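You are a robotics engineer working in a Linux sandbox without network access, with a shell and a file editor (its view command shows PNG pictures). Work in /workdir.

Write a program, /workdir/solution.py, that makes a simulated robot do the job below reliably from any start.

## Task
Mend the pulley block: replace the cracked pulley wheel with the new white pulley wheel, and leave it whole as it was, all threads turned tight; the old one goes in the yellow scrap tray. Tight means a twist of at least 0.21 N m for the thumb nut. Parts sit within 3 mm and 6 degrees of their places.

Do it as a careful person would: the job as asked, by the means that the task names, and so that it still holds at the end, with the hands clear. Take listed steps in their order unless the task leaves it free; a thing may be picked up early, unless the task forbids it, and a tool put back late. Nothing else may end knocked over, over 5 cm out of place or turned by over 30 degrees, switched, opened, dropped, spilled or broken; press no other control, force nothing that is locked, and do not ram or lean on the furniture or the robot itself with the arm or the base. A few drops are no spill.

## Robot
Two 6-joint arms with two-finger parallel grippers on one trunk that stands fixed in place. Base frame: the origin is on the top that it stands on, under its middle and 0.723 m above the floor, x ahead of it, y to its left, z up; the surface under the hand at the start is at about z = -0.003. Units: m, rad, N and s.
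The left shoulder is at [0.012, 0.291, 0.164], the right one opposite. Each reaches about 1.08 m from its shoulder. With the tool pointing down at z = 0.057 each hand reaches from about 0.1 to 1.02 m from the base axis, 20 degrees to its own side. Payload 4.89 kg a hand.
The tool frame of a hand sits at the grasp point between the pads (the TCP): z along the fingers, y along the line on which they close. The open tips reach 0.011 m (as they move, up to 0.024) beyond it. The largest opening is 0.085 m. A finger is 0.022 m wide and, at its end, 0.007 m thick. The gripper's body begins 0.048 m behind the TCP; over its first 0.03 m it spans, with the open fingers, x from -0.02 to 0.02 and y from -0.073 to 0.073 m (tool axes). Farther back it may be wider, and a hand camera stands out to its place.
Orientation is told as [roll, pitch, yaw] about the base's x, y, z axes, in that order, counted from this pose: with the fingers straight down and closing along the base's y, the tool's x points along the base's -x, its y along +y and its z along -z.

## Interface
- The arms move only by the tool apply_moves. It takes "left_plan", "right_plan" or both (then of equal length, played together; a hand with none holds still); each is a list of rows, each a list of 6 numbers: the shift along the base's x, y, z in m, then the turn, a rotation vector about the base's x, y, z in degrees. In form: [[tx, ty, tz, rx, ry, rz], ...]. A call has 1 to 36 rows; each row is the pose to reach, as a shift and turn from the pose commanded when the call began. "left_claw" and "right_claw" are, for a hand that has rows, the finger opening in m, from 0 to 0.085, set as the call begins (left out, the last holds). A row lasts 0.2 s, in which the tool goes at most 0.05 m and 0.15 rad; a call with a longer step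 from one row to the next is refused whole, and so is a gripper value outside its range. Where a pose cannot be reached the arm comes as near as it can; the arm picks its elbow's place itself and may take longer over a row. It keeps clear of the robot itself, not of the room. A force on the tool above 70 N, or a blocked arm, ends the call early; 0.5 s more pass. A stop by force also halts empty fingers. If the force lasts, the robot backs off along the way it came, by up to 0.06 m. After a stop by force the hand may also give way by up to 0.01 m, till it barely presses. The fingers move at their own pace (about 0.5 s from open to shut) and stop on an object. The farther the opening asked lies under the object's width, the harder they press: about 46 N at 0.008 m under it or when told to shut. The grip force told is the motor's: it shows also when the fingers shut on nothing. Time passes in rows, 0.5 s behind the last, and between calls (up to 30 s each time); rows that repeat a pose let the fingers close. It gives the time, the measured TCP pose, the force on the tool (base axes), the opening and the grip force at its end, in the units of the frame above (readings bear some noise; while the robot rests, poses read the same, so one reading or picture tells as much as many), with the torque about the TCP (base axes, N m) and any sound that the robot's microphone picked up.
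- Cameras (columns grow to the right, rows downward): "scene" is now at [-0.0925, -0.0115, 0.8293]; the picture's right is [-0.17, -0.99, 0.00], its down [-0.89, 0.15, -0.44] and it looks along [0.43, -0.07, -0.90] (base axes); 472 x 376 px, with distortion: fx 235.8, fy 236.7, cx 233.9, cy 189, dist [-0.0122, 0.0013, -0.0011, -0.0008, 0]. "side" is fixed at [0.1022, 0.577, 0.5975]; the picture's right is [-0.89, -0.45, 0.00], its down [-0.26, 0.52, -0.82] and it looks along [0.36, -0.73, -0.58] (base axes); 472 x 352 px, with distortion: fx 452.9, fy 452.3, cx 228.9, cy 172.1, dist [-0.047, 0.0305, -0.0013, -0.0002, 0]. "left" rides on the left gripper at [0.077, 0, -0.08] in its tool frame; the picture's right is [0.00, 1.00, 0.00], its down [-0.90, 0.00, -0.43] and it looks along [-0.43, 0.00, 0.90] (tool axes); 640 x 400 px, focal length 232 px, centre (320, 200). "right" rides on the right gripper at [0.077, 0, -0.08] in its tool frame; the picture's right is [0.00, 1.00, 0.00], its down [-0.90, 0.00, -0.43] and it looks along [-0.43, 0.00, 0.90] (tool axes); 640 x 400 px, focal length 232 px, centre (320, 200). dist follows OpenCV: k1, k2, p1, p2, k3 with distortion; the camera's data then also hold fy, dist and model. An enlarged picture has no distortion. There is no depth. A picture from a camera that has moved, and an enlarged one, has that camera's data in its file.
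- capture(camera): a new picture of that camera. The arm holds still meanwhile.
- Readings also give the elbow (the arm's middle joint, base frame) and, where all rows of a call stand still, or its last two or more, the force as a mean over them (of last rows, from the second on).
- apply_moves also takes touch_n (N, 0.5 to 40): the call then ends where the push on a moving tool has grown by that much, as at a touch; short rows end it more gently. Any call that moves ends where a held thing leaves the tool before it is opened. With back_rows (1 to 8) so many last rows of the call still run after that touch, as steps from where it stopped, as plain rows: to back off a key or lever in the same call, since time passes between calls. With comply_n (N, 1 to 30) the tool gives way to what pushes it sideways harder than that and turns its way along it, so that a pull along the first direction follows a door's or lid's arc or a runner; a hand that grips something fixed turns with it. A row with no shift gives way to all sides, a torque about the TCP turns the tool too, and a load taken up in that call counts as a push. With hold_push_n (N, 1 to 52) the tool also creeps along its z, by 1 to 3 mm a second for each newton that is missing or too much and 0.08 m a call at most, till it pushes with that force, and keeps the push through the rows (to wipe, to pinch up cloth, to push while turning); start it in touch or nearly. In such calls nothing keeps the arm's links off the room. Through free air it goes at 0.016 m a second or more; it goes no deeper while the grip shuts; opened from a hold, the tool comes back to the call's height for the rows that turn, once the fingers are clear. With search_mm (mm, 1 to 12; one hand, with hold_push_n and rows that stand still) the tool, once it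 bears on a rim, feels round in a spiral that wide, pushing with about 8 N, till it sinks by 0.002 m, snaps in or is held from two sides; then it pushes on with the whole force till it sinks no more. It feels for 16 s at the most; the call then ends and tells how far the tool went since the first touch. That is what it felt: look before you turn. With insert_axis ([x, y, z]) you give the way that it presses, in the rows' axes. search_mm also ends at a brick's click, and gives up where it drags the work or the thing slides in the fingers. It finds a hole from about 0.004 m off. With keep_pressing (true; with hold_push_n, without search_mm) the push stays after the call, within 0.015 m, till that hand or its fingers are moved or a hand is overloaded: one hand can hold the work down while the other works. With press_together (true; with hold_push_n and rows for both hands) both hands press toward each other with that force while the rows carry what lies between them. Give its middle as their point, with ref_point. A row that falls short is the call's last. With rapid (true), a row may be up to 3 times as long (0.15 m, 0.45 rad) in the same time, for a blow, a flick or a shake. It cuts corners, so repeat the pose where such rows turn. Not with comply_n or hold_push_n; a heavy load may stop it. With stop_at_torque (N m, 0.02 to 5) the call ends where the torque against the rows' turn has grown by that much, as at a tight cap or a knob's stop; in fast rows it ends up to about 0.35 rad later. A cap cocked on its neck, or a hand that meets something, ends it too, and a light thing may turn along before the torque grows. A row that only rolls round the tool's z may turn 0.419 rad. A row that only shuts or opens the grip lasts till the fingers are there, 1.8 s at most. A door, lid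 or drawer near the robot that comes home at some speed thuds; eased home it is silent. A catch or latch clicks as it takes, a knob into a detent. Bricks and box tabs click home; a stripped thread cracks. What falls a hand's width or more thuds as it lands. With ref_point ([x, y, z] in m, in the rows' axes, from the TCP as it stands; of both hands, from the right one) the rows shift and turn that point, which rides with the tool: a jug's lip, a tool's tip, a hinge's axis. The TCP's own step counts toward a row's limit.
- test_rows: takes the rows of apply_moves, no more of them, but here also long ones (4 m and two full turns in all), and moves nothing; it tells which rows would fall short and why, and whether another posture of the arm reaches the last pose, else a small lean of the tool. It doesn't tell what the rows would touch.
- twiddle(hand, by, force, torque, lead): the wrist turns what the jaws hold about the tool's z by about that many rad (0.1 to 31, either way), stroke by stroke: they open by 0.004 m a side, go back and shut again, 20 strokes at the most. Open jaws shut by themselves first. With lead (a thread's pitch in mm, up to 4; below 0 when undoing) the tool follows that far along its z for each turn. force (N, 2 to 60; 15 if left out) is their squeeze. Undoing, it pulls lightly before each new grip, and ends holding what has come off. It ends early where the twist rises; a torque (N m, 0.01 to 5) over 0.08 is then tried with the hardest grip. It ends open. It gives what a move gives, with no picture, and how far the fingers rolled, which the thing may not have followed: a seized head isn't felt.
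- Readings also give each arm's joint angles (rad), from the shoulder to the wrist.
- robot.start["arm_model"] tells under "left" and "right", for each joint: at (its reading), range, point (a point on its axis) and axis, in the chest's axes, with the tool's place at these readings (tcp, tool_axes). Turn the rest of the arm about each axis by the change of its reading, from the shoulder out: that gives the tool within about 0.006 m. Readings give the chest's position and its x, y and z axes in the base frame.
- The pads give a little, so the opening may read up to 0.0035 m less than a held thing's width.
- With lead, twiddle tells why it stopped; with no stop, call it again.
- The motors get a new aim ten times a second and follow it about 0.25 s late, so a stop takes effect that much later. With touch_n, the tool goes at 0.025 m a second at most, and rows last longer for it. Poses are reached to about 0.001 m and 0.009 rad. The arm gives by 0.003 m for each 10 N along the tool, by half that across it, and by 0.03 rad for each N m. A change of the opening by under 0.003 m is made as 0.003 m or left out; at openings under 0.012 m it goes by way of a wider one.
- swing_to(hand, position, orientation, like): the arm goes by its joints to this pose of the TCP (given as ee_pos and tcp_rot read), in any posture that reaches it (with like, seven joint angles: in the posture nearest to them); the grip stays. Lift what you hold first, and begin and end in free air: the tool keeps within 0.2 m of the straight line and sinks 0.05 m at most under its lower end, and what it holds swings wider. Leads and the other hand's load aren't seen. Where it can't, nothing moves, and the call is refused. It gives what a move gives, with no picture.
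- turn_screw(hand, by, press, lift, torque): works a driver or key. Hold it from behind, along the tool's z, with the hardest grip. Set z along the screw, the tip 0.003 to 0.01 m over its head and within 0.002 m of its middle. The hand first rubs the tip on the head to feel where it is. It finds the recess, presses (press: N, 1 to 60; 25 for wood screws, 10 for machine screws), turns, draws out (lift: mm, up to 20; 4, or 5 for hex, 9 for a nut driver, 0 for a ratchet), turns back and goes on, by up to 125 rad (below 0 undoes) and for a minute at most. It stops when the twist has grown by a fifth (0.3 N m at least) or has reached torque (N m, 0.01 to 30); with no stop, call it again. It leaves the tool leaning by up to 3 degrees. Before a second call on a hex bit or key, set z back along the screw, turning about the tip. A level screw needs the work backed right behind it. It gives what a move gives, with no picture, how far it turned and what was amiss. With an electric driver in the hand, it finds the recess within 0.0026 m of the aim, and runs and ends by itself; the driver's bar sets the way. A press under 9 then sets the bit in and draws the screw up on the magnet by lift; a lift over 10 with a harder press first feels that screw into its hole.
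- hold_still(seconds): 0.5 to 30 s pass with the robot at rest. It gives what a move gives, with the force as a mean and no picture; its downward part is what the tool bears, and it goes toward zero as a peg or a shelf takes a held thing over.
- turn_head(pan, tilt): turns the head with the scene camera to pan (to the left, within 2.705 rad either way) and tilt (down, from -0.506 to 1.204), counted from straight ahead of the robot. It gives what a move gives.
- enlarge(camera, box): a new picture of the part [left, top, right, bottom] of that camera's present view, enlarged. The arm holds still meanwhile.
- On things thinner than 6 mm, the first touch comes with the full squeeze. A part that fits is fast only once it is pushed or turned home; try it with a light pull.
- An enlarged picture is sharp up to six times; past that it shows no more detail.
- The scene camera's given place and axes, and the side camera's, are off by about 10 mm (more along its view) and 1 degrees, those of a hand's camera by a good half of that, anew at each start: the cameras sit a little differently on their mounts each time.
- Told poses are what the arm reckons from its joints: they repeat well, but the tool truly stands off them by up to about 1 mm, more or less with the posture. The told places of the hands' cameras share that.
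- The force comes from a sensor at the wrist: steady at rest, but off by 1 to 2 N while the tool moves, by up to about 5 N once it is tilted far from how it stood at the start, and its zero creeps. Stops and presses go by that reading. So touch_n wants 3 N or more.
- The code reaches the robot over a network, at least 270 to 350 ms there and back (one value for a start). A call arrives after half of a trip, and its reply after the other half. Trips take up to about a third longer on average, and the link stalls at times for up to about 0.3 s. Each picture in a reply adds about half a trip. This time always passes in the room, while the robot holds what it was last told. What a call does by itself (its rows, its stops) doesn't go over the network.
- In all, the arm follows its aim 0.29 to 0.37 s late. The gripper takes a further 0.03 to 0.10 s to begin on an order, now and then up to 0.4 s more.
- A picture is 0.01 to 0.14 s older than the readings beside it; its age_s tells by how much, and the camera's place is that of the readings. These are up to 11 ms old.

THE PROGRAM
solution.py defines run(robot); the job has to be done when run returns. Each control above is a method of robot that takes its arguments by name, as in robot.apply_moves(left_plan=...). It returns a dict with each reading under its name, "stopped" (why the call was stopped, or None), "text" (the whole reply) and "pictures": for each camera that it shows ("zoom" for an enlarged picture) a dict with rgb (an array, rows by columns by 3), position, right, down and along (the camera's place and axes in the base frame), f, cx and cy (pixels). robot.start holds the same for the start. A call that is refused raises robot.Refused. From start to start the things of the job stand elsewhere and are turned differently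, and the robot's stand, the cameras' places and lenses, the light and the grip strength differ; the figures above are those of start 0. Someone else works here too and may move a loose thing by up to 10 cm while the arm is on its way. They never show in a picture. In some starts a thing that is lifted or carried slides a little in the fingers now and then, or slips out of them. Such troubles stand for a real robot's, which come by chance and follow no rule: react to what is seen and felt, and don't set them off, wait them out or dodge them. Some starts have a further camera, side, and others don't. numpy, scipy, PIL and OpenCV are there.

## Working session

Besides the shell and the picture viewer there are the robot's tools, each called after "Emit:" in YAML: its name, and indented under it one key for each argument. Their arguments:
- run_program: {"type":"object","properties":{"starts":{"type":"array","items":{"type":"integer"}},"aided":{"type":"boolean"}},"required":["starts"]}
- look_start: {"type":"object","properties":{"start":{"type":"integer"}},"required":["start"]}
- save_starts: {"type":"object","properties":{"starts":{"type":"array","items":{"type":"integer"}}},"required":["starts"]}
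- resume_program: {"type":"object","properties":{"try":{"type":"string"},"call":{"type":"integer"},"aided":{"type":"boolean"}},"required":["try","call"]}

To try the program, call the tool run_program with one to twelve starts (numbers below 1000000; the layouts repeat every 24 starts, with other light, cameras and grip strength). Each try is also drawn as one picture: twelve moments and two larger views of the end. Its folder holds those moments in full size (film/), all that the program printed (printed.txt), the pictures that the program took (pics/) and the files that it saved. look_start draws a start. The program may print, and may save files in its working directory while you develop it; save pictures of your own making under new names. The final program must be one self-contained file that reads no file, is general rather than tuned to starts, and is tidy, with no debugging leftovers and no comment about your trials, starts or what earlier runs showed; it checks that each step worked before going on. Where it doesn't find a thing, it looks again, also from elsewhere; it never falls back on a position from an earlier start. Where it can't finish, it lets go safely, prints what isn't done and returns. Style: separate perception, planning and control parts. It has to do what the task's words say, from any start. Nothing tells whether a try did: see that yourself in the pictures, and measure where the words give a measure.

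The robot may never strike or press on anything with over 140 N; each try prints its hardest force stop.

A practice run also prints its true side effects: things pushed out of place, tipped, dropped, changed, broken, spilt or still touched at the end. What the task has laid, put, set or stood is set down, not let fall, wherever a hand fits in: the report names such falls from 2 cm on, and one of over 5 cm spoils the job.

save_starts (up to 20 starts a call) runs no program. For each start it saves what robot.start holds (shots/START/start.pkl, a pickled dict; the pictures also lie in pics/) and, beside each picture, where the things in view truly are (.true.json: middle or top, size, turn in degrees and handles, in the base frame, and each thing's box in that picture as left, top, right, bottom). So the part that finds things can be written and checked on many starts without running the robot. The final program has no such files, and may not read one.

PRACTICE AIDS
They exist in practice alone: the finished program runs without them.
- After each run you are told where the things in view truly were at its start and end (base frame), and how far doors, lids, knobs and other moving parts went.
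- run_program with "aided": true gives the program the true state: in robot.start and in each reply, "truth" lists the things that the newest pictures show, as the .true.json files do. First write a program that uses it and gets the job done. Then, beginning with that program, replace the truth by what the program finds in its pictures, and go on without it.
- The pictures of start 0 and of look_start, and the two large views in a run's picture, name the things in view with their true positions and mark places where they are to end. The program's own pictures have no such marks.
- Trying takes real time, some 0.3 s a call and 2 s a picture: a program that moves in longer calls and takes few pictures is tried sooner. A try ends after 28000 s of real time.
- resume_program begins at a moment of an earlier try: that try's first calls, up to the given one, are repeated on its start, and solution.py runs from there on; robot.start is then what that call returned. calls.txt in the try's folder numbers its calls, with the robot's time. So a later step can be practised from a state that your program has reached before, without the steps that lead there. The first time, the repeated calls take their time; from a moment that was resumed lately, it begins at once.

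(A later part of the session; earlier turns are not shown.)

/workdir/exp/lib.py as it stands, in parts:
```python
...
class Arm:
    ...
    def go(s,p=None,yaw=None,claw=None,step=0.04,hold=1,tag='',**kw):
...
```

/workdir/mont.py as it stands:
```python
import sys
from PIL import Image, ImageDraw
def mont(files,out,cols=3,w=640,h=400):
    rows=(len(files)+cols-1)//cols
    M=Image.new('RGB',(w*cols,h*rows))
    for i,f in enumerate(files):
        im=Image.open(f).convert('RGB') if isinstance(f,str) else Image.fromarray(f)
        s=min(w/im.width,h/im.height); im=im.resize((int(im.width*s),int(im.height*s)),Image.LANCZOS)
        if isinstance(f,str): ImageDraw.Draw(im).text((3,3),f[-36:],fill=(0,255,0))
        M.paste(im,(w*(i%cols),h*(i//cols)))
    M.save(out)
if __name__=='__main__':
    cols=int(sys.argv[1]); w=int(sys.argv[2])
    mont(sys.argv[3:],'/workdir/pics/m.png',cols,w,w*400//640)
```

Emit:
run_program:
  starts: [5,8,1,14]
  aided: true

```text
start 5: the program ran to its end; ended at 733 s after 397 calls; force stops 0; side effects: none; picture: runs/007_start5/film.png
truly, at the start (base frame, m): pulley wheel middle [0.178, -0.303, 0.015], turned -131.0 degrees; pulley wheel middle [0.253, -0.12, 0.04], turned -90.0 degrees; pulley cover middle [0.253, -0.12, 0.057], turned -90.0 degrees; distance sleeve middle [0.253, -0.058, 0.031], turned -90.0 degrees; distance sleeve middle [0.253, -0.182, 0.031], turned -90.0 degrees; thumb nut middle [0.253, -0.058, 0.071], turned -90.0 degrees; thumb nut middle [0.253, -0.182, 0.071], turned -90.0 degrees; cracked pulley wheel middle [0.253, -0.12, 0.02], turned -90.0 degrees; yellow scrap tray top [0.382, 0.016, 0.009], turned -90.0 degrees; pulley block leaflet middle [0.593, -0.118,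 0.129], turned -90.0 degrees; orange sock middle [0.252, -0.473, 0.025], its own corners (two of the hem, then the upper outer ends) [[0.221, -0.524, 0.006], [0.285, -0.436, 0.004], [0.249, -0.416, 0.002], [0.302, -0.44, 0.011]], the middle of its top edge [0.279, -0.507, 0.028], 28% lying open; orange sock middle [0.491, -0.445, 0.015], its own corners (two of the hem, then the upper outer ends) [[0.408, -0.486, 0.006], [0.506, -0.47, 0.022], [0.488, -0.456, 0.002], [0.5, -0.401, 0.002]], the middle of its top edge [0.497, -0.393, 0.026], 38% lying open; sock tray middle [0.475, -0.444, 0.009], turned -90.0 degrees; linen tray middle [0.255, -0.47, 0.009], turned -90.0 degrees; scrap tray middle [0.382, 0.016, 0.018], turned -90.0 degrees; napkin middle [0.523, 0.219, 0.013], its own corners [[0.557, 0.191, 0.002], [0.462, 0.176, -0.003], [0.459, 0.263, 0.04], [0.565, 0.216, -0.003]], 25% lying open
truly, at the end (base frame, m): pulley wheel middle [0.178, -0.303, 0.015], turned -131.0 degrees; pulley wheel middle [0.343, -0.23, 0.015], turned -89.0 degrees; pulley cover middle [0.428, -0.17, 0.01], turned -90.0 degrees; distance sleeve middle [0.252, -0.058, 0.031], turned -90.0 degrees; distance sleeve middle [0.253, -0.182, 0.031], turned -89.0 degrees; thumb nut middle [0.343, -0.091, 0.014], turned 0.0 degrees; thumb nut middle [0.253, -0.182, 0.071], turned -16.0 degrees; cracked pulley wheel middle [0.382, 0.015, 0.019], turned -90.0 degrees; yellow scrap tray top [0.382, 0.016, 0.009], turned -90.0 degrees; pulley plate middle [0.252, -0.12, 0.041], turned -90.0 degrees; pulley block board middle [0.323, -0.12, 0.004], turned -90.0 degrees; scrap tray middle [0.382, 0.016, 0.018], turned -90.0 degrees; pulley block leaflet middle [0.593, -0.118, 0.129], turned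 -90.0 degrees; orange sock middle [0.491, -0.445, 0.015], its own corners (two of the hem, then the upper outer ends) [[0.408, -0.486, 0.006], [0.506, -0.47, 0.022], [0.488, -0.456, 0.002], [0.5, -0.401, 0.002]], the middle of its top edge [0.497, -0.393, 0.026], 38% lying open; sock tray middle [0.475, -0.444, 0.009], turned -90.0 degrees; orange sock middle [0.252, -0.473, 0.025], its own corners (two of the hem, then the upper outer ends) [[0.221, -0.524, 0.006], [0.285, -0.436, 0.004], [0.249, -0.416, 0.002], [0.302, -0.44, 0.011]], the middle of its top edge [0.279, -0.507, 0.028], 28% lying open
885] [-0.002, 0.0, -0.768] F [0.2, 0.4, -0.3] M [-0.05, 0.02, 0.01] w 0.0364 0.1 | []
twiddle 723.4 [0.2533, -0.1823, 0.0886] [0.0, 0.0, -0.677] F [0.5, 0.2, -0.1] M [-0.05, 0.08, 0.01] w 0.0412 0.0 | ['fingers rolled: 0.733', 'strokes: 2', 'stopped: the twist at the wrist rose to the torque asked for']
   T thumb nut [0.343, -0.091, 0.014] 0.0 0 [0.005, 0.022]
   T thumb nut [0.253, -0.182, 0.071] -16.0 0 [0.062, 0.079]
grip 0.04 725.1 [0.2533, -0.1823, 0.0886] [0.0, 0.0, -0.677] F [0.3, 0.2, -0.2] M [-0.04, 0.04, 0.01] w 0.0412 0.1 | []
 go [ 0.253  -0.182   0.1299] 726.6 [0.2532, -0.1821, 0.1295] [-0.002, 0.0, -0.677] F [0.0, 0.1, -0.9] M [-0.01, -0.01, 0.01] w 0.0412 0.0 | []
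 go [ 0.253  -0.182   0.1299] 729.2 [0.2531, -0.1821, 0.1302] [-0.004, 0.0, -1.567] F [0.3, 0.3, -0.4] M [-0.03, 0.03, 0.0] w 0.0852 0.1 | []
 go [ 0.303  -0.12    0.2449] 732.2 [0.3031, -0.1196, 0.2447] [-0.004, 0.0, -1.567] F [-0.4, 0.9, -0.4] M [-0.12, -0.06, 0.01] w 0.0852 0.0 | []
real 788.2793500423431

start 8: the program ran to its end; ended at 677 s after 385 calls; force stops 0; side effects: none; picture: runs/007_start8/film.png
truly, at the start (base frame, m): pulley wheel middle [0.374, -0.201, 0.017], turned 86.0 degrees; pulley wheel middle [0.284, -0.058, 0.042], turned -86.0 degrees; pulley cover middle [0.284, -0.058, 0.059], turned -86.0 degrees; distance sleeve middle [0.279, 0.004, 0.033], turned -86.0 degrees; thumb nut middle [0.279, 0.004, 0.072], turned -86.0 degrees; thumb nut middle [0.288, -0.12, 0.072], turned -86.0 degrees; cracked pulley wheel middle [0.284, -0.058, 0.022], turned -86.0 degrees; yellow scrap tray top [0.404, 0.086, 0.011], turned -86.0 degrees; pulley block leaflet middle [0.622, -0.034, 0.13], turned -86.0 degrees; orange sock middle [0.543, -0.367, 0.016], its own corners (two of the hem, then the upper outer ends) [[0.463, -0.413, 0.007], [0.559, -0.391, 0.024], [0.54, -0.378, 0.003], [0.548, -0.322, 0.003]], the middle of its top edge [0.545, -0.314, 0.028], 38% lying open; sock tray middle [0.526, -0.367, 0.01], turned -86.0 degrees; scrap tray middle [0.404, 0.086, 0.019], turned -86.0 degrees; napkin middle [0.531, 0.298, 0.014], its own corners [[0.567, 0.272, 0.003], [0.472, 0.252, -0.002], [0.464, 0.337, 0.041], [0.573, 0.298, -0.002]], 25% lying open; orange sock middle [0.306, -0.411, 0.026], its own corners (two of the hem, then the upper outer ends) [[0.278, -0.463, 0.007], [0.336, -0.371, 0.006], [0.299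, -0.353, 0.003], [0.354, -0.374, 0.012]], the middle of its top edge [0.335, -0.443, 0.029], 28% lying open; face cloth middle [0.388, 0.295, 0.022], its own corners [[0.413, 0.245, 0.026], [0.354, 0.289, 0.0], [0.38, 0.231, 0.004], [0.493, 0.313, 0.0]], 24% lying open; pulley block board middle [0.353, -0.053, 0.005], turned -86.0 degrees
truly, at the end (base frame, m): pulley wheel middle [0.284, -0.058, 0.022], turned 85.0 degrees; pulley wheel middle [0.284, -0.058, 0.042], turned -86.0 degrees; pulley cover middle [0.284, -0.058, 0.059], turned -86.0 degrees; distance sleeve middle [0.28, 0.004, 0.033], turned -86.0 degrees; distance sleeve middle [0.288, -0.12, 0.033], turned -86.0 degrees; thumb nut middle [0.28, 0.004, 0.072], turned -64.0 degrees; thumb nut middle [0.288, -0.12, 0.072], turned -81.0 degrees; cracked pulley wheel middle [0.403, 0.085, 0.021], turned -86.0 degrees; yellow scrap tray top [0.404, 0.086, 0.011], turned -86.0 degrees; pulley plate middle [0.284, -0.058, 0.042], turned -86.0 degrees; pulley block board middle [0.354, -0.053, 0.005], turned -86.0 degrees; scrap tray middle [0.404, 0.086, 0.019], turned -86.0 degrees; pulley block leaflet middle [0.622, -0.034, 0.13], turned -86.0 degrees; orange sock middle [0.543, -0.367, 0.016], its own corners (two of the hem, then the upper outer ends) [[0.463, -0.413, 0.007], [0.559, -0.391, 0.024], [0.54, -0.378, 0.003], [0.548, -0.322, 0.003]], the middle of its top edge [0.545, -0.314, 0.028], 38% lying open; sock tray middle [0.526, -0.367, 0.01], turned -86.0 degrees; orange sock middle [0.306, -0.411, 0.026], its own corners (two of the hem, then the upper outer ends) [[0.278, -0.463, 0.007], [0.336, -0.371, 0.006], [0.299, -0.353, 0.003], [0.354, -0.374, 0.012]], the middle of its top edge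 [0.335, -0.443, 0.029], 28% lying open
0.1198, 0.0891] [0.002, 0.002, -0.717] F [0.9, 0.5, 0.8] M [-0.06, 0.13, 0.02] w 0.0364 0.1 | []
twiddle 669.0 [0.2885, -0.12, 0.0888] [0.0, 0.002, -1.068] F [1.1, 0.3, 0.8] M [-0.04, 0.16, 0.02] w 0.04 0.2 | ['fingers rolled: 0.157', 'strokes: 2', 'stopped: the twist at the wrist rose to the torque asked for']
   T thumb nut [0.28, 0.004, 0.072] -64.0 0 [0.064, 0.081]
   T thumb nut [0.288, -0.12, 0.072] -81.0 0 [0.064, 0.081]
grip 0.04 670.6 [0.2885, -0.12, 0.0888] [0.0, 0.002, -1.068] F [0.6, 0.4, 0.6] M [-0.04, 0.09, 0.01] w 0.04 0.2 | []
 go [ 0.2883 -0.1198  0.1317] 672.1 [0.2884, -0.1197, 0.1319] [0.0, 0.002, -1.068] F [0.9, 0.7, 0.0] M [-0.09, 0.13, 0.0] w 0.04 0.2 | []
 go [ 0.2883 -0.1198  0.1317] 674.0 [0.2884, -0.1198, 0.1316] [-0.002, 0.002, -1.501] F [0.5, 0.7, -0.1] M [-0.09, 0.07, 0.0] w 0.0853 0.1 | []
 go [ 0.3339 -0.0545  0.2467] 676.8 [0.3335, -0.0545, 0.2467] [-0.002, 0.002, -1.501] F [0.8, 0.3, -0.2] M [-0.04, 0.12, 0.01] w 0.0853 0.1 | []
real 892.5101373195648

start 1: the program ran to its end; ended at 678 s after 384 calls; force stops 0; side effects: none; picture: runs/007_start1/film.png
truly, at the start (base frame, m): pulley wheel middle [0.382, -0.113, 0.015], turned -70.0 degrees; pulley wheel middle [0.322, 0.06, 0.04], turned -92.0 degrees; pulley cover middle [0.322, 0.06, 0.056], turned -92.0 degrees; distance sleeve middle [0.324, 0.122, 0.03], turned -92.0 degrees; thumb nut middle [0.324, 0.122, 0.07], turned -92.0 degrees; thumb nut middle [0.319, -0.002, 0.07], turned -92.0 degrees; cracked pulley wheel middle [0.322, 0.06, 0.02], turned -92.0 degrees; yellow scrap tray top [0.457, 0.19, 0.009], turned -92.0 degrees; napkin middle [0.607, 0.387, 0.012], its own corners [[0.64, 0.357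, 0.001], [0.543, 0.347, -0.004], [0.545, 0.433, 0.039], [0.648, 0.383, -0.004]], 25% lying open; face cloth middle [0.464, 0.4, 0.02], its own corners [[0.484, 0.347, 0.024], [0.43, 0.398, -0.002], [0.449, 0.337, 0.002], [0.57, 0.406, -0.002]], 24% lying open; orange sock middle [0.545, -0.275, 0.014], its own corners (two of the hem, then the upper outer ends) [[0.461, -0.312, 0.005], [0.559, -0.301, 0.022], [0.542, -0.286, 0.001], [0.556, -0.231, 0.001]], the middle of its top edge [0.553, -0.223, 0.026], 38% lying open; pulley block leaflet middle [0.661, 0.047, 0.128], turned -92.0 degrees; sock tray middle [0.529, -0.273, 0.008], turned -92.0 degrees; scrap tray middle [0.457, 0.19, 0.017], turned -92.0 degrees; orange sock middle [0.305, -0.293, 0.024], its own corners (two of the hem, then the upper outer ends) [[0.272, -0.341, 0.005], [0.34, -0.257, 0.004], [0.304, -0.235, 0.001], [0.357, -0.261, 0.01]], the middle of its top edge [0.33, -0.327, 0.027], 28% lying open; tea towel middle [0.307, 0.397, 0.014], its own corners [[0.33, 0.442, 0.028], [0.271, 0.422, -0.004], [0.2, 0.335, 0.012], [0.37, 0.311, -0.004]], 22% lying open
truly, at the end (base frame, m): pulley wheel middle [0.321, 0.061, 0.02], turned -68.0 degrees; pulley wheel middle [0.321, 0.061, 0.04], turned -96.0 degrees; pulley cover middle [0.322, 0.061, 0.056], turned -92.0 degrees; distance sleeve middle [0.323, 0.122, 0.03], turned -92.0 degrees; distance sleeve middle [0.319, -0.001, 0.03], turned -92.0 degrees; thumb nut middle [0.324, 0.122, 0.07], turned -106.0 degrees; thumb nut middle [0.319, -0.002, 0.07], turned -18.0 degrees; cracked pulley wheel middle [0.457, 0.191, 0.019], turned -93.0 degrees; yellow scrap tray top [0.457, 0.19, 0.009], turned -92.0 degrees; pulley plate middle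 [0.321, 0.06, 0.04], turned -92.0 degrees; pulley block board middle [0.392, 0.058, 0.003], turned -92.0 degrees; scrap tray middle [0.457, 0.19, 0.017], turned -92.0 degrees; pulley block leaflet middle [0.661, 0.047, 0.128], turned -92.0 degrees; orange sock middle [0.545, -0.275, 0.014], its own corners (two of the hem, then the upper outer ends) [[0.461, -0.312, 0.005], [0.559, -0.301, 0.022], [0.542, -0.286, 0.001], [0.556, -0.231, 0.001]], the middle of its top edge [0.553, -0.223, 0.026], 38% lying open; sock tray middle [0.529, -0.273, 0.008], turned -92.0 degrees; orange sock middle [0.305, -0.293, 0.024], its own corners (two of the hem, then the upper outer ends) [[0.272, -0.341, 0.005], [0.34, -0.257, 0.004], [0.304, -0.235, 0.001], [0.357, -0.261, 0.01]], the middle of its top edge [0.33, -0.327, 0.027], 28% lying open
0872] [0.0, 0.002, -0.82] F [0.2, -0.5, 0.2] M [0.08, 0.02, 0.01] w 0.0363 0.1 | []
twiddle 669.3 [0.3209, -0.0029, 0.0865] [-0.002, 0.0, -0.688] F [-0.8, 0.5, 0.6] M [-0.06, -0.12, 0.0] w 0.0414 0.2 | ['fingers rolled: 0.628', 'strokes: 2', 'stopped: the twist at the wrist rose to the torque asked for']
   T thumb nut [0.324, 0.122, 0.07] -106.0 0 [0.061, 0.078]
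   T thumb nut [0.319, -0.002, 0.07] -18.0 0 [0.061, 0.078]
grip 0.04 670.9 [0.3209, -0.0029, 0.0865] [-0.002, 0.0, -0.688] F [-0.7, 0.6, 0.8] M [-0.09, -0.11, 0.0] w 0.0414 0.1 | []
 go [ 0.3198 -0.002   0.1295] 672.4 [0.3198, -0.0018, 0.1294] [-0.002, 0.0, -0.688] F [-0.1, -0.5, 0.0] M [0.08, -0.02, 0.01] w 0.0414 0.1 | []
 go [ 0.3198 -0.002   0.1295] 674.8 [0.3198, -0.0019, 0.1292] [-0.003, 0.0, -1.606] F [0.3, -0.2, -0.1] M [0.05, 0.02, 0.01] w 0.0851 0.1 | []
 go [0.372  0.0583 0.2445] 677.6 [0.3714, 0.0585, 0.2445] [-0.003, 0.0, -1.604] F [-0.3, -0.6, 0.2] M [0.1, -0.06, -0.01] w 0.0851 0.0 | []
real 931.6797816753387

start 14: the program ran to its end; ended at 709 s after 383 calls; force stops 0; side effects: none; picture: runs/007_start14/film.png
truly, at the start (base frame, m): pulley wheel middle [0.282, 0.06, 0.018], turned 96.0 degrees; pulley wheel middle [0.282, -0.09, 0.043], turned -90.0 degrees; pulley cover middle [0.282, -0.09, 0.06], turned -90.0 degrees; distance sleeve middle [0.282, -0.028, 0.034], turned -90.0 degrees; thumb nut middle [0.282, -0.028, 0.074], turned -90.0 degrees; thumb nut middle [0.281, -0.152, 0.074], turned -90.0 degrees; cracked pulley wheel middle [0.282, -0.09, 0.023], turned -90.0 degrees; yellow scrap tray top [0.413, 0.044, 0.012], turned -90.0 degrees; orange sock middle [0.516, -0.418, 0.018], its own corners (two of the hem, then the upper outer ends) [[0.432, -0.457, 0.009], [0.53, -0.443, 0.026], [0.512, -0.428, 0.005], [0.525, -0.374, 0.005]], the middle of its top edge [0.522, -0.366, 0.03], 38% lying open; sock tray middle [0.499, -0.416, 0.012], turned -90.0 degrees; scrap tray middle [0.413, 0.044, 0.021], turned -90.0 degrees; face cloth middle [0.413, 0.254, 0.023], its own corners [[0.435, 0.202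, 0.028], [0.38, 0.251, 0.002], [0.4, 0.191, 0.005], [0.519, 0.264, 0.002]], 24% lying open; pulley block leaflet middle [0.621, -0.092, 0.132], turned -90.0 degrees; napkin middle [0.556, 0.246, 0.016], its own corners [[0.59, 0.217, 0.005], [0.494, 0.204, 0.0], [0.493, 0.29, 0.043], [0.598, 0.243, 0.0]], 25% lying open; tea towel middle [0.256, 0.246, 0.018], its own corners [[0.278, 0.292, 0.032], [0.22, 0.27, 0.0], [0.152, 0.181, 0.016], [0.322, 0.162, 0.0]], 22% lying open; pulley block board middle [0.352, -0.09, 0.007], turned -90.0 degrees
truly, at the end (base frame, m): pulley wheel middle [0.282, -0.089, 0.023], turned 96.0 degrees; pulley wheel middle [0.281, -0.089, 0.043], turned -90.0 degrees; pulley cover middle [0.281, -0.089, 0.06], turned -90.0 degrees; distance sleeve middle [0.281, -0.027, 0.034], turned -90.0 degrees; distance sleeve middle [0.281, -0.151, 0.034], turned -90.0 degrees; thumb nut middle [0.282, -0.027, 0.074], turned -101.0 degrees; thumb nut middle [0.282, -0.151, 0.074], turned -104.0 degrees; cracked pulley wheel middle [0.413, 0.045, 0.022], turned -90.0 degrees; yellow scrap tray top [0.413, 0.044, 0.012], turned -90.0 degrees; pulley plate middle [0.282, -0.089, 0.044], turned -90.0 degrees; pulley block board middle [0.352, -0.09, 0.007], turned -90.0 degrees; scrap tray middle [0.413, 0.044, 0.021], turned -90.0 degrees; pulley block leaflet middle [0.621, -0.092, 0.132], turned -90.0 degrees; orange sock middle [0.516, -0.418, 0.018], its own corners (two of the hem, then the upper outer ends) [[0.432, -0.457, 0.009], [0.53, -0.443, 0.026], [0.512, -0.428, 0.005], [0.525, -0.374, 0.005]], the middle of its top edge [0.522, -0.366, 0.03], 38% lying open; sock tray middle [0.499, -0.416, 0.012], turned -90.0 degrees; orange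 sock middle [0.276, -0.443, 0.028], its own corners (two of the hem, then the upper outer ends) [[0.244, -0.493, 0.009], [0.31, -0.406, 0.007], [0.273, -0.385, 0.005], [0.327, -0.41, 0.014]], the middle of its top edge [0.302, -0.477, 0.031], 28% lying open
 0.0966] [-0.001, 0.0, -0.783] F [0.1, 0.3, 0.2] M [-0.04, 0.03, 0.02] w 0.036 0.0 | []
twiddle 700.7 [0.2821, -0.1523, 0.0968] [-0.003, 0.001, -1.08] F [0.2, 0.5, 0.3] M [-0.05, 0.05, 0.02] w 0.0416 0.0 | ['fingers rolled: 0.157', 'strokes: 2', 'stopped: the twist at the wrist rose to the torque asked for']
   T thumb nut [0.282, -0.027, 0.074] -101.0 0 [0.065, 0.082]
   T thumb nut [0.282, -0.151, 0.074] -104.0 0 [0.065, 0.082]
grip 0.04 702.4 [0.2821, -0.1523, 0.0968] [-0.003, 0.001, -1.08] F [0.2, 0.6, 0.0] M [-0.08, 0.04, 0.01] w 0.0416 0.1 | []
 go [ 0.282  -0.152   0.1335] 703.8 [0.2817, -0.1519, 0.1338] [-0.003, 0.0, -1.08] F [0.9, 0.7, 0.1] M [-0.09, 0.13, 0.0] w 0.0416 0.0 | []
 go [ 0.282  -0.152   0.1335] 705.7 [0.2816, -0.152, 0.1336] [0.005, 0.0, -1.57] F [0.3, 0.4, 0.1] M [-0.04, 0.04, 0.01] w 0.0853 0.1 | []
 go [ 0.332  -0.09    0.2485] 708.7 [0.332, -0.0897, 0.2486] [0.005, 0.0, -1.569] F [0.3, 0.6, -0.3] M [-0.08, 0.05, 0.0] w 0.0853 0.0 | []
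real 871.0425443649292
```

```bash
cd /workdir; ls runs; grep -h "^real\|MOVED\|^zb" runs/*/printed.txt
```

```text
003_start0
004_start0
005_start0
006_start0
007_start1
007_start14
007_start5
007_start8
zb 0.004499999999999997 [0.051, 0.061]
MOVED [ 0.435 -0.055  0.015] [ 0.382  -0.113   0.0045]
real 931.6797816753387
zb 0.0085 [0.055, 0.065]
real 871.0425443649292
zb 0.004899999999999995 [0.052, 0.062]
real 788.2793500423431
zb 0.0067000000000000046 [0.054, 0.064]
real 892.5101373195648
```

```bash
cd /workdir; grep -n "0.178" runs/007_start5/printed.txt | cut -c1-420 | head -6; echo; sed -n 14,62p runs/007_start8/printed.txt | grep -v "^grip 0.036\|roll -270\|T thumb nut .0.28[89]"| cut -c1-150; ls runs/007_start8 | tr '\n' ' '; grep -h "stopped\|left the\|slip" runs/007*/printed.txt | sed 's/.*| //' | sed 's/row [0-9]*//' | cut -c1-120| sort | uniq -c
```

```text
166: go [ 0.178  -0.303   0.1249] 378.8 [0.2134, -0.2511, 0.1583] [-0.002, 0.002, -2.261] F [0.7, 1.1, 0.5] M [-0.17, 0.13, 0.02] w 0.0848 0.2 | ['left hand out of reach, approached as far as the arm can: row 17 (row 17: the arm would meet the other arm; short by 0.005 m and 0.07 rad)']
167: go [ 0.178  -0.303   0.0899] 380.0 [0.2134, -0.2511, 0.1584] [-0.002, 0.002, -2.259] F [0.7, 0.9, 0.5] M [-0.13, 0.13, 0.02] w 0.0848 0.0 | ['left hand out of reach, approached as far as the arm can: row 1 (row 1: the arm would meet the other arm; short by 0.035 m and 0.0 rad)']
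168: go [ 0.178  -0.303   0.0282] 383.5 [0.2133, -0.2511, 0.1584] [-0.002, 0.002, -2.259] F [0.8, 1.1, 0.2] M [-0.17, 0.15, 0.02] w 0.062 0.1 | ['left hand out of reach, approached as far as the arm can: row 1 (row 1: the arm would meet the other arm; short by 0.015 m and 0.0 rad)']
170: go [ 0.178  -0.303   0.1199] 386.7 [0.2133, -0.2508, 0.2501] [-0.002, 0.002, -2.259] F [0.1, 0.0, -0.7] M [-0.02, 0.02, 0.0] w 0.04 0.0 | []
177: go [ 0.343  -0.23    0.1249] 405.5 [0.3782, -0.178, 0.2554] [0.0, 0.002, -0.686] F [0.2, 0.7, 0.2] M [-0.09, 0.05, 0.0] w 0.0852 0.0 | []
178: go [ 0.343  -0.23    0.0899] 406.9 [0.3784, -0.1781, 0.2203] [0.0, 0.002, -0.686] F [1.0, 0.7, 0.1] M [-0.1, 0.15, 0.02] w 0.0852 0.1 | []

 go [0.2797 0.0038 0.1317] 47.2 [0.28, 0.0043, 0.1316] [0.002, 0.002, -1.497] F [0.1, -0.2, -0.1] M [0.04, 0.01, 0.0] w 0.0853 0.1 | []
 go [0.2797 0.0038 0.1317] 51.7 [0.2797, 0.0033, 0.1312] [0.002, 0.002, -3.07] F [-0.1, 0.2, -0.2] M [-0.03, -0.02, 0.01] w 0.0385 0.0 | []
 go [0.2797 0.0038 0.0897] 53.4 [0.2801, 0.0036, 0.0891] [0.002, 0.002, -3.07] F [0.2, 0.1, 0.9] M [-0.03, 0.02, 0.01] w 0.0385 0.1 | []
grip 0.0 54.7 [0.2799, 0.0039, 0.0894] [0.002, 0.002, -3.068] F [1.1, -0.4, 0.8] M [0.16, 0.14, 0.05] w 0.0281 35.0 | []
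roll 270 58.0 [0.28, 0.0035, 0.0902] [0.002, 0.003, 1.643] F [0.0, -0.6, 0.2] M [0.08, -0.03, -0.01] w 0.0281 34.6 | []
grip 0.022 63.9 [0.2799, 0.0034, 0.09] [0.0, 0.0, -3.068] F [0.2, 0.5, 0.0] M [-0.04, 0.01, 0.03] w 0.0281 20.7 | []
roll 270 67.2 [0.2798, 0.0037, 0.0911] [0.002, 0.003, 1.641] F [-0.1, 0.7, -0.4] M [-0.04, 0.01, -0.01] w 0.0281 19.6 | []
grip 0.022 73.1 [0.2795, 0.0039, 0.0916] [-0.002, 0.0, -3.07] F [-0.1, 0.4, 0.3] M [0.15, 0.02, 0.0] w 0.0281 20.4 | []
roll 270 76.4 [0.2793, 0.0037, 0.0921] [0.0, 0.004, 1.646] F [0.4, 0.6, 0.8] M [-0.1, 0.03, -0.01] w 0.0281 20.8 | []
grip 0.022 82.3 [0.2792, 0.0037, 0.0919] [0.0, 0.001, -3.072] F [0.5, 0.9, 0.4] M [-0.1, 0.08, 0.0] w 0.0281 20.6 | []
roll 270 85.7 [0.2795, 0.0038, 0.0932] [0.0, 0.003, 1.644] F [0.2, 0.2, 0.5] M [-0.02, -0.01, -0.02] w 0.0281 20.3 | []
grip 0.022 91.8 [0.2794, 0.0038, 0.093] [0.002, 0.0, -3.068] F [0.4, 0.4, 0.4] M [-0.04, 0.08, 0.03] w 0.0281 20.7 | []
roll 270 95.1 [0.2798, 0.0038, 0.0938] [0.002, 0.004, 1.643] F [0.5, 0.2, 0.4] M [-0.04, 0.05, -0.01] w 0.0281 20.9 | []
grip 0.022 101.0 [0.2797, 0.0037, 0.0937] [-0.002, 0.002, -3.069] F [0.2, 0.4, 0.6] M [-0.03, 0.03, 0.02] w 0.0281 20.5 | []
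roll 270 104.3 [0.2797, 0.0036, 0.0947] [0.002, 0.003, 1.642] F [0.6, 0.4, 0.8] M [-0.06, 0.05, -0.03] w 0.0281 20.3 | []
grip 0.022 110.2 [0.2796, 0.0036, 0.0947] [0.0, 0.0, -3.068] F [0.0, 0.0, 0.6] M [0.03, 0.01, 0.02] w 0.0281 20.1 | []
roll 270 113.5 [0.2795, 0.0036, 0.0955] [0.002, 0.002, 1.641] F [0.4, 0.0, 0.1] M [-0.01, 0.04, -0.01] w 0.0281 20.6 | []
 go [0.2797 0.0038 0.0993] 115.6 [0.2794, 0.0034, 0.0969] [0.002, 0.0, 1.641] F [0.3, -0.2, -5.6] M [0.02, 0.04, 0.01] w 0.0281 20.6 | []
   T thumb nut [0.279, 0.003, 0.08] 5.0 0 [0.071, 0.089]
   T pulley plate [0.283, -0.058, 0.043] -86.0 1 [0.007, 0.079]
 go [0.2797 0.0038 0.0963] 117.3 [0.2792, 0.0036, 0.0955] [0.0, 0.004, 1.641] F [-0.4, 2.0, -0.8] M [-0.07, -0.03, 0.01] w 0.0281 20.2 | []
grip 0.022 123.2 [0.2801, 0.0037, 0.0954] [-0.002, 0.001, -3.068] F [0.4, 0.5, 0.6] M [-0.02, 0.08, 0.02] w 0.0281 20.4 | []
roll 270 126.5 [0.2804, 0.0036, 0.0965] [0.0, 0.004, 1.644] F [1.2, 0.0, 0.8] M [-0.04, 0.0, -0.02] w 0.0281 19.7 | []
 go [0.2797 0.0038 0.1002] 128.7 [0.2799, 0.0032, 0.0972] [0.002, 0.002, 1.642] F [-0.3, -1.9, -6.5] M [0.05, -0.02, 0.01] w 0.0281 20.2 | []
   T thumb nut [0.279, 0.004, 0.08] -86.0 0 [0.072, 0.089]
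   T pulley plate [0.284, -0.057, 0.043] -86.0 0 [0.007, 0.079]
 go [0.2797 0.0038 0.0972] 130.4 [0.28, 0.0039, 0.0963] [0.0, 0.005, 1.642] F [-0.2, 1.4, 0.7] M [-0.07, 0.0, 0.01] w 0.0281 20.6 | []
grip 0.022 136.3 [0.28, 0.0038, 0.0961] [-0.002, 0.0, -3.068] F [0.1, 0.4, 0.9] M [0.0, 0.05, 0.03] w 0.0281 20.4 | []
roll 270 139.6 [0.28, 0.0035, 0.0975] [0.003, 0.0, 1.644] F [0.3, 0.2, 0.0] M [-0.03, 0.06, 0.01] w 0.0281 20.8 | []
 go [0.2797 0.0038 0.1012] 141.7 [0.2799, 0.0036, 0.1008] [0.004, 0.0, 1.641] F [0.5, 0.1, -0.1] M [-0.02, 0.07, 0.01] w 0.0281 20.6 | []
   T thumb nut [0.279, 0.004, 0.084] -176.0 0 [0.075, 0.092]
bare.pkl bare_z.pkl blue_down.pkl blue_down_z.pkl blue_held.pkl blue_held2.pkl blue_held2_z.pkl blue_held3.pkl blue_held3_z.pkl blue_held_z.pkl blue_in.pkl blue_in_z.pkl blue_on.pkl blue_on_z.pkl blue_pre.pkl blue_pre_z.pkl cal0.pkl cal0_z.pkl cal1.pkl cal1_z.pkl cal2.pkl cal2_z.pkl cal3.pkl cal3_z.pkl cal4.pkl cal4_z.pkl cal5.pkl cal5_z.pkl calls.txt cover_down.pkl cover_down_z.pkl cover_held.pkl cover_held2.pkl cover_held2_z.pkl cover_held3.pkl cover_held3_z.pkl cover_held_z.pkl cover_in.pkl cover_in_z.pkl cover_on.pkl cover_on_z.pkl cover_pre.pkl cover_pre_z.pkl film film.png new_held3.pkl new_held3_z.pkl new_in.pkl new_in_z.pkl new_pre.pkl new_pre_z.pkl nut0_down.pkl nut0_down_z.pkl nut0_held.pkl nut0_held2.pkl nut0_held2_z.pkl nut0_held3.pkl nut0_held3_z.pkl nut0_held_z.pkl nut0_in.pkl nut0_in_z.pkl nut0_on.pkl nut0_on_z.pkl nut0_pre.pkl nut0_pre_z.pkl nut1_down.pkl nut1_down_z.pkl nut1_held.pkl nut1_held2.pkl nut1_held2_z.pkl nut1_held3.pkl nut1_held3_z.pkl nut1_held_z.pkl nut1_in.pkl nut1_in_z.pkl nut1_on.pkl nut1_on_z.pkl nut1_pre.pkl nut1_pre_z.pkl old_down.pkl old_down_z.pkl old_held.pkl old_held2.pkl old_held2_z.pkl old_held_z.pkl old_on.pkl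 old_on_z.pkl over.pkl over2.pkl over3.pkl over4.pkl pics printed.txt scene.pkl scenez.pkl solution.py      41 ["stopped in  (left hand): the force on the tool changed by as much as was asked; the commanded pose now lies on the row
      1 ['fingers rolled: 0.0', 'strokes: 0', 'stopped: the jaws are shut, and hold nothing']
      3 ['fingers rolled: 0.157', 'strokes: 2', 'stopped: the twist at the wrist rose to the torque asked for']
      1 ['fingers rolled: 0.628', 'strokes: 2', 'stopped: the twist at the wrist rose to the torque asked for']
      1 ['fingers rolled: 0.733', 'strokes: 2', 'stopped: the twist at the wrist rose to the torque asked for']
      1 ['fingers rolled: 0.768', 'strokes: 2', 'stopped: the twist at the wrist rose to the torque asked for']
      1 ['fingers rolled: 0.942', 'strokes: 2', 'stopped: the twist at the wrist rose to the torque asked for']
      7 ['stopped in  (left hand): the torque grew by the amount asked; the commanded pose is now the measured one']
      1 ['the left tool went since the first touch: [-0.0014, 0.0008, 0.0001]', 'stopped in  (left hand): it sank and bears agai
```

```bash
cd /workdir; python3 - <<'E'
import pickle,glob,numpy as np
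L=[]
for f in glob.glob('runs/007_start1/*.pkl'):
    r,m=pickle.load(open(f,'rb'))
    if '_z' in f: continue
    L.append((m.get('time_s',0),f.split('/')[-1],[t['centre'] for t in r['truth'] if t['name']=='pulley wheel' and t['centre'][1]<0]))
print(list(r))
for l in sorted(L)[18:34]: print(l)
E
cat exp/lib.py - > solution.py <<'E'
def run(robot):
    import sys,io
    out=open('log.txt','w'); old=sys.stdout; sys.stdout=out
    try: job(robot)
    finally: sys.stdout=old; out.close()
def job(robot):
    B=Arm(robot,'right');A=Arm(robot,'left')
    A.go([0.35,0.1,0.33]); A.go([0.3,0.1,0.2],-90)
    def test(X,p,yaw,lean=(0,0,0)):
        R=Rot.from_rotvec(np.radians(lean))*Rot.from_euler('z',yaw,degrees=True)
        w=[float(v) for v in np.degrees((R*X.R.inv()).as_rotvec())]
        rows=[[0,0,0]+w]+[[float(v) for v in np.array(q)-X.p]+w for q in ([p[0],X.p[1],0.12],[p[0],p[1],0.09],p)]
        r=robot.test_rows(**{X.h+'_plan':rows}); print('  ',X.h,p,yaw,lean,r['text'][:330].replace('\n',' / '))
        return r
    for park in ([0.47,-0.42,0.36],[0.36,-0.28,0.40],[0.36,-0.28,0.60],[0.30,-0.15,0.65],[0.25,-0.12,0.75]):
        B.go(park); print(B.r['right_joint angles'],B.r['right_elbow'])
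        for yaw in (-180,-135,-90,-45):
            r=test(A,[0.178,-0.303,0.028],yaw)
    print({k:v for k,v in r.items() if k not in('truth','text')})
    B.go([0.36,-0.28,0.60]);B.go([0.36,-0.28,0.2])
    for yaw in (-90,0,90,179):
        test(B,[0.178,-0.303,0.028],yaw)
        test(B,[0.219,-0.234,0.028],yaw)
E
```

```text
['stopped', 'text', 'taken', 'truth', 'pictures']
(284.6, 'cover_held.pkl', [[0.382, -0.113, 0.015]])
(287.6, 'cover_held2.pkl', [[0.382, -0.113, 0.015]])
(295.4, 'cover_down.pkl', [[0.382, -0.113, 0.015]])
(298.4, 'blue_on.pkl', [[0.382, -0.113, 0.015]])
(306.1, 'blue_held.pkl', [[0.382, -0.113, 0.015]])
(308.8, 'blue_held2.pkl', [[0.382, -0.113, 0.015]])
(316.2, 'blue_down.pkl', [[0.382, -0.113, 0.015]])
(320.4, 'old_on.pkl', [[0.382, -0.113, 0.015]])
(328.8, 'old_held.pkl', [[0.382, -0.113, 0.015]])
(331.8, 'old_held2.pkl', [[0.382, -0.113, 0.015]])
(339.2, 'old_down.pkl', [[0.382, -0.113, 0.015]])
(343.5, 'bare.pkl', [[0.382, -0.113, 0.015]])
(346.2, 'over2.pkl', [[0.382, -0.113, 0.015]])
(350.2, 'over3.pkl', [[0.382, -0.113, 0.015]])
(355.4, 'new_pre.pkl', [[0.435, -0.055, 0.015]])
(365.1, 'new_held3.pkl', [])
```

Emit:
run_program:
  starts: [5]
  aided: true

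```text
start 5: the program ran to its end; ended at 33 s after 37 calls; force stops 0; side effects: none; picture: runs/008_start5/film.png
truly, at the start (base frame, m): pulley wheel middle [0.178, -0.303, 0.015], turned -131.0 degrees; pulley wheel middle [0.253, -0.12, 0.04], turned -90.0 degrees; pulley cover middle [0.253, -0.12, 0.057], turned -90.0 degrees; distance sleeve middle [0.253, -0.058, 0.031], turned -90.0 degrees; distance sleeve middle [0.253, -0.182, 0.031], turned -90.0 degrees; thumb nut middle [0.253, -0.058, 0.071], turned -90.0 degrees; thumb nut middle [0.253, -0.182, 0.071], turned -90.0 degrees; cracked pulley wheel middle [0.253, -0.12, 0.02], turned -90.0 degrees; yellow scrap tray top [0.382, 0.016, 0.009], turned -90.0 degrees; pulley block leaflet middle [0.593, -0.118, 0.129], turned -90.0 degrees; orange sock middle [0.252, -0.473, 0.025], its own corners (two of the hem, then the upper outer ends) [[0.221, -0.524, 0.006], [0.285, -0.436, 0.004], [0.249, -0.416, 0.002], [0.302, -0.44, 0.011]], the middle of its top edge [0.279, -0.507, 0.028], 28% lying open; orange sock middle [0.491, -0.445, 0.015], its own corners (two of the hem, then the upper outer ends) [[0.408, -0.486, 0.006], [0.506, -0.47, 0.022], [0.488, -0.456, 0.002], [0.5, -0.401, 0.002]], the middle of its top edge [0.497, -0.393, 0.026], 38% lying open; sock tray middle [0.475, -0.444, 0.009], turned -90.0 degrees; linen tray middle [0.255, -0.47, 0.009], turned -90.0 degrees; scrap tray middle [0.382, 0.016, 0.018], turned -90.0 degrees; napkin middle [0.523, 0.219, 0.013], its own corners [[0.557, 0.191, 0.002], [0.462, 0.176, -0.003], [0.459, 0.263, 0.04], [0.565, 0.216, -0.003]], 25% lying open
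truly, at the end (base frame, m): pulley wheel middle [0.178, -0.303, 0.015], turned -131.0 degrees; pulley wheel middle [0.253, -0.12, 0.04], turned -90.0 degrees; pulley cover middle [0.253, -0.12, 0.057], turned -90.0 degrees; distance sleeve middle [0.253, -0.058, 0.031], turned -90.0 degrees; distance sleeve middle [0.253, -0.182, 0.031], turned -90.0 degrees; thumb nut middle [0.253, -0.058, 0.071], turned -90.0 degrees; thumb nut middle [0.253, -0.182, 0.071], turned -90.0 degrees; cracked pulley wheel middle [0.253, -0.12, 0.02], turned -90.0 degrees; yellow scrap tray top [0.382, 0.016, 0.009], turned -90.0 degrees; scrap tray middle [0.382, 0.016, 0.018], turned -90.0 degrees; tea towel middle [0.223, 0.215, 0.015], its own corners [[0.244, 0.262, 0.029], [0.186, 0.239, -0.003], [0.12, 0.149, 0.013], [0.29, 0.132, -0.003]], 22% lying open; face cloth middle [0.38, 0.225, 0.02], its own corners [[0.402, 0.173, 0.025], [0.347, 0.222, -0.001], [0.368, 0.162, 0.002], [0.486, 0.237, -0.001]], 24% lying open; sock tray middle [0.475, -0.444, 0.009], turned -90.0 degrees; orange sock middle [0.491, -0.445, 0.015], its own corners (two of the hem, then the upper outer ends) [[0.408, -0.486, 0.006], [0.506, -0.47, 0.022], [0.488, -0.456, 0.002], [0.5, -0.401, 0.002]], the middle of its top edge [0.497, -0.393, 0.026], 38% lying open; pulley block board middle [0.323, -0.12, 0.004], turned -90.0 degrees; orange sock middle [0.252, -0.473, 0.025], its own corners (two of the hem, then the upper outer ends) [[0.221, -0.524, 0.006], [0.285, -0.436, 0.004], [0.249, -0.416, 0.002], [0.302, -0.44, 0.011]], the middle of its top edge [0.279, -0.507, 0.028], 28% lying open
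```

```bash
cd /workdir; cut -c1-300 runs/008_start5/log.txt
```

```text
 go [0.35 0.1  0.33] 2.5 [0.35, 0.1003, 0.33] [0.0, 0.0, 0.0] F [0.8, -0.2, -0.9] M [0.04, 0.1, -0.01] w 0.0852 0.0 | []
 go [0.3 0.1 0.2] 6.0 [0.3004, 0.0999, 0.1997] [0.0, 0.002, -1.572] F [0.4, 0.4, -0.7] M [-0.05, 0.05, 0.0] w 0.0852 0.1 | []
 go [ 0.47 -0.42  0.36] 8.2 [0.4697, -0.4203, 0.3594] [-0.002, 0.0, -0.002] F [-0.7, -0.1, 0.0] M [0.0, -0.1, 0.0] w 0.0852 0.0 | []
[-0.333, -0.248, 0.0, 1.754, 1.506, 1.573, -0.332] [-0.0358, -0.3789, 0.5761]
   left [0.178, -0.303, 0.028] -180 (0, 0, 0) left hand would fall short: row 3, 4 (row 3: the arm would meet the other arm; short by 0.143 m and 0.0 rad; no clear posture reaches the last pose from here)
   left [0.178, -0.303, 0.028] -135 (0, 0, 0) left hand would fall short: row 3, 4 (row 3: the arm would meet the other arm; short by 0.131 m and 0.0 rad; no clear posture reaches the last pose from here)
   left [0.178, -0.303, 0.028] -90 (0, 0, 0) left hand would fall short: row 3, 4 (row 3: the arm would meet the other arm; short by 0.125 m and 0.0 rad; no clear posture reaches the last pose from here)
   left [0.178, -0.303, 0.028] -45 (0, 0, 0) left hand would fall short: row 3, 4 (row 3: the arm would meet the other arm; short by 0.15 m and 0.0 rad; no clear posture reaches the last pose from here)
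 go [ 0.36 -0.28  0.4 ] 11.8 [0.3591, -0.28, 0.3998] [-0.002, -0.002, -0.002] F [0.1, 0.0, -0.2] M [0.0, 0.01, 0.0] w 0.0852 0.1 | []
[0.021, -0.436, 0.0, 1.77, 1.335, 1.573, 0.023] [-0.12, -0.417, 0.5491]
   left [0.178, -0.303, 0.028] -180 (0, 0, 0) left hand would fall short: row 3, 4 (row 3: the arm would meet the other arm; short by 0.084 m and 0.0 rad; no clear posture reaches the last pose from here; it does with the tool turned by [-0.192, 0.192, 0.0] rad about the base axes)
   left [0.178, -0.303, 0.028] -135 (0, 0, 0) left hand would fall short: row 3, 4 (row 3: the arm would meet the other arm; short by 0.088 m and 0.0 rad; no clear posture reaches the last pose from here; it does with the tool turned by [-0.192, 0.192, 0.0] rad about the base axes)
   left [0.178, -0.303, 0.028] -90 (0, 0, 0) left hand would fall short: row 3, 4 (row 3: the arm would meet the other arm; short by 0.102 m and 0.0 rad; no clear posture reaches the last pose from here; it does with the tool turned by [0.0, 0.524, 0.0] rad about the base axes)
   left [0.178, -0.303, 0.028] -45 (0, 0, 0) left hand would fall short: row 3, 4 (row 3: the arm would meet the other arm; short by 0.125 m and 0.0 rad; no clear posture reaches the last pose from here; it does with the tool turned by [-0.192, 0.192, 0.0] rad about the base axes)
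 go [ 0.36 -0.28  0.6 ] 15.6 [0.3591, -0.2806, 0.5994] [0.0, -0.002, -0.002] F [0.1, 0.6, 0.0] M [-0.08, 0.02, 0.0] w 0.0852 0.0 | []
[0.019, -0.215, 0.0, 1.054, 0.841, 1.571, 0.021] [-0.0301, -0.4149, 0.5791]
   left [0.178, -0.303, 0.028] -180 (0, 0, 0) left hand would fall short: row 3, 4 (row 3: the arm would meet the other arm; short by 0.083 m and 0.0 rad; no clear posture reaches the last pose from here; it does with the tool turned by [-0.192, 0.192, 0.0] rad about the base axes)
   left [0.178, -0.303, 0.028] -135 (0, 0, 0) left hand would fall short: row 3, 4 (row 3: the arm would meet the other arm; short by 0.086 m and 0.0 rad; no clear posture reaches the last pose from here; it does with the tool turned by [0.192, 0.192, 0.0] rad about the base axes)
   left [0.178, -0.303, 0.028] -90 (0, 0, 0) left hand would fall short: row 3, 4 (row 3: the arm would meet the other arm; short by 0.101 m and 0.0 rad; no clear posture reaches the last pose from here; it does with the tool turned by [0.0, 0.524, 0.0] rad about the base axes)
   left [0.178, -0.303, 0.028] -45 (0, 0, 0) left hand would fall short: row 3, 4 (row 3: the arm would meet the other arm; short by 0.122 m and 0.0 rad; no clear posture reaches the last pose from here; it does with the tool turned by [-0.192, 0.192, 0.0] rad about the base axes)
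 go [ 0.3  -0.15  0.65] 19.0 [0.2995, -0.1497, 0.65] [-0.002, -0.002, -0.002] F [0.1, -0.4, -0.4] M [0.05, 0.0, 0.01] w 0.0852 0.1 | []
[0.468, -0.031, 0.0, 0.717, 0.688, 1.573, 0.469] [0.045, -0.4201, 0.5888]
   left [0.178, -0.303, 0.028] -180 (0, 0, 0) every row is in reach
   left [0.178, -0.303, 0.028] -135 (0, 0, 0) every row is in reach
   left [0.178, -0.303, 0.028] -90 (0, 0, 0) every row is in reach
   left [0.178, -0.303, 0.028] -45 (0, 0, 0) left hand would fall short: row 4 (row 4: the arm would meet the robot's body; short by 0.017 m and 0.0 rad; no clear posture reaches the last pose from here; it does with the tool turned by [-0.192, 0.192, 0.0] rad about the base axes)
 go [ 0.25 -0.12  0.75] 22.1 [0.2706, -0.1328, 0.7063] [0.0, -0.003, -0.002] F [-0.3, -0.1, 0.2] M [0.0, -0.03, 0.01] w 0.0852 0.1 | ['right hand out of reach, approached as far as the arm can: row 2 (row 2: joint 3 at its end (1 is at the shoulder); short by 0.011 m and 0.0 rad)']
[0.553, 0.271, 0.0, 0.028, 0.302, 1.573, 0.555] [0.1531, -0.3538, 0.5741]
   left [0.178, -0.303, 0.028] -180 (0, 0, 0) every row is in reach
   left [0.178, -0.303, 0.028] -135 (0, 0, 0) every row is in reach
   left [0.178, -0.303, 0.028] -90 (0, 0, 0) every row is in reach
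   left [0.178, -0.303, 0.028] -45 (0, 0, 0) left hand would fall short: row 4 (row 4: the arm would meet the robot's body; short by 0.017 m and 0.0 rad; no clear posture reaches the last pose from here; it does with the tool turned by [-0.192, 0.192, 0.0] rad about the base axes)
{'stopped': None, 'left hand would fall short': "row 4 (row 4: the arm would meet the robot's body; short by 0.017 m and 0.0 rad; no clear posture reaches the last pose from here; it does with the tool turned by [-0.192, 0.192, 0.0] rad about the base axes)", 'pictures': {}}
 go [ 0.36 -0.28  0.6 ] 26.4 [0.3802, -0.2929, 0.5563] [0.0, 0.0, -0.002] F [0.0, 0.2, 0.0] M [-0.05, 0.0, 0.01] w 0.0852 0.0 | []
 go [ 0.36 -0.28  0.2 ] 29.6 [0.3798, -0.2933, 0.157] [0.0, 0.0, -0.002] F [0.0, 0.2, 0.4] M [-0.03, 0.0, 0.01] w 0.0852 0.1 | []
   right [0.178, -0.303, 0.028] -90 (0, 0, 0) right hand would fall short: row 2, 3, 4 (row 2: the arm would meet the robot's body; short by 0.033 m and 0.0 rad; no clear posture reaches the last pose from here; it does with the tool turned by [0.0, 0.262, 0.0] rad about the base axes)
   right [0.219, -0.234, 0.028] -90 (0, 0, 0) right hand would fall short: row 4 (row 4: the arm would meet the robot's body; short by 0.045 m and 0.0 rad; no clear posture reaches the last pose from here; it does with the tool turned by [0.0, 0.262, 0.0] rad about the base axes)
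   right [0.178, -0.303, 0.028] 0 (0, 0, 0) right hand would fall short: row 2, 3, 4 (row 2: the arm would meet the robot's body; short by 0.048 m and 0.0 rad; no clear posture reaches the last pose from here; it does with the tool turned by [-0.367, 0.367, 0.0] rad about the base axes)
   right [0.219, -0.234, 0.028] 0 (0, 0, 0) right hand would fall short: row 2, 4 (row 2: the arm would meet the robot's body; short by 0.01 m and 0.0 rad; no clear posture reaches the last pose from here; it does with the tool turned by [-0.262, 0.0, 0.0] rad about the base axes)
   right [0.178, -0.303, 0.028] 90 (0, 0, 0) right hand would fall short: row 2, 3, 4 (row 2: the arm would meet the robot's body; short by 0.033 m and 0.0 rad; no clear posture reaches the last pose from here; it does with the tool turned by [-0.262, 0.0, 0.0] rad about the base axes)
   right [0.219, -0.234, 0.028] 90 (0, 0, 0) right hand would fall short: row 4 (row 4: the arm would meet the robot's body; short by 0.044 m and 0.0 rad; no clear posture reaches the last pose from here; it does with the tool turned by [0.0, -0.262, 0.0] rad about the base axes)
   right [0.178, -0.303, 0.028] 179 (0, 0, 0) right hand would fall short: row 1, 2, 3, 4 (row 1: joint 6 at its end (1 is at the shoulder); short by 0.001 m and 0.07 rad; no clear posture reaches the last pose from here; it does with the tool turned by [-0.262, 0.0, 0.0] rad about the base axes)
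   right [0.219, -0.234, 0.028] 179 (0, 0, 0) right hand would fall short: row 1, 2, 4 (row 1: joint 6 at its end (1 is at the shoulder); short by 0.001 m and 0.07 rad; no clear posture reaches the last pose from here; it does with the tool turned by [0.262, 0.0, 0.0] rad about the base axes)
```

```bash
cd /workdir; cat > pk.py <<'E'
import pickle,sys,cv2,numpy as np
from mont import mont
def load(s,n,run='007'):
    r,m=pickle.load(open(f'/workdir/runs/{run}_start{s}/{n}.pkl','rb'))
    return list(r['pictures'].values())[0],m,r.get('truth')
if __name__=='__main__':
    L=[]
    for a in sys.argv[3:]:
        s,n=a.split(':'); im=load(s,n)[0]['rgb'].copy(); cv2.putText(im,a,(4,20),0,0.7,(0,255,0),2); L.append(im)
    w=int(sys.argv[2]); mont(L,'/workdir/pics/m.png',int(sys.argv[1]),w,w*400//640)
E
python3 pk.py 4 480 8:over 8:cal1_z 8:cal2_z 8:nut0_on_z 8:nut0_down_z 8:cover_on_z 8:cover_held 8:cover_down_z 8:blue_on_z 8:old_on_z 8:old_down_z 8:bare_z 1:new_pre 1:new_held3_z 1:old_held_z 1:over2
```

```text
(no output)
```

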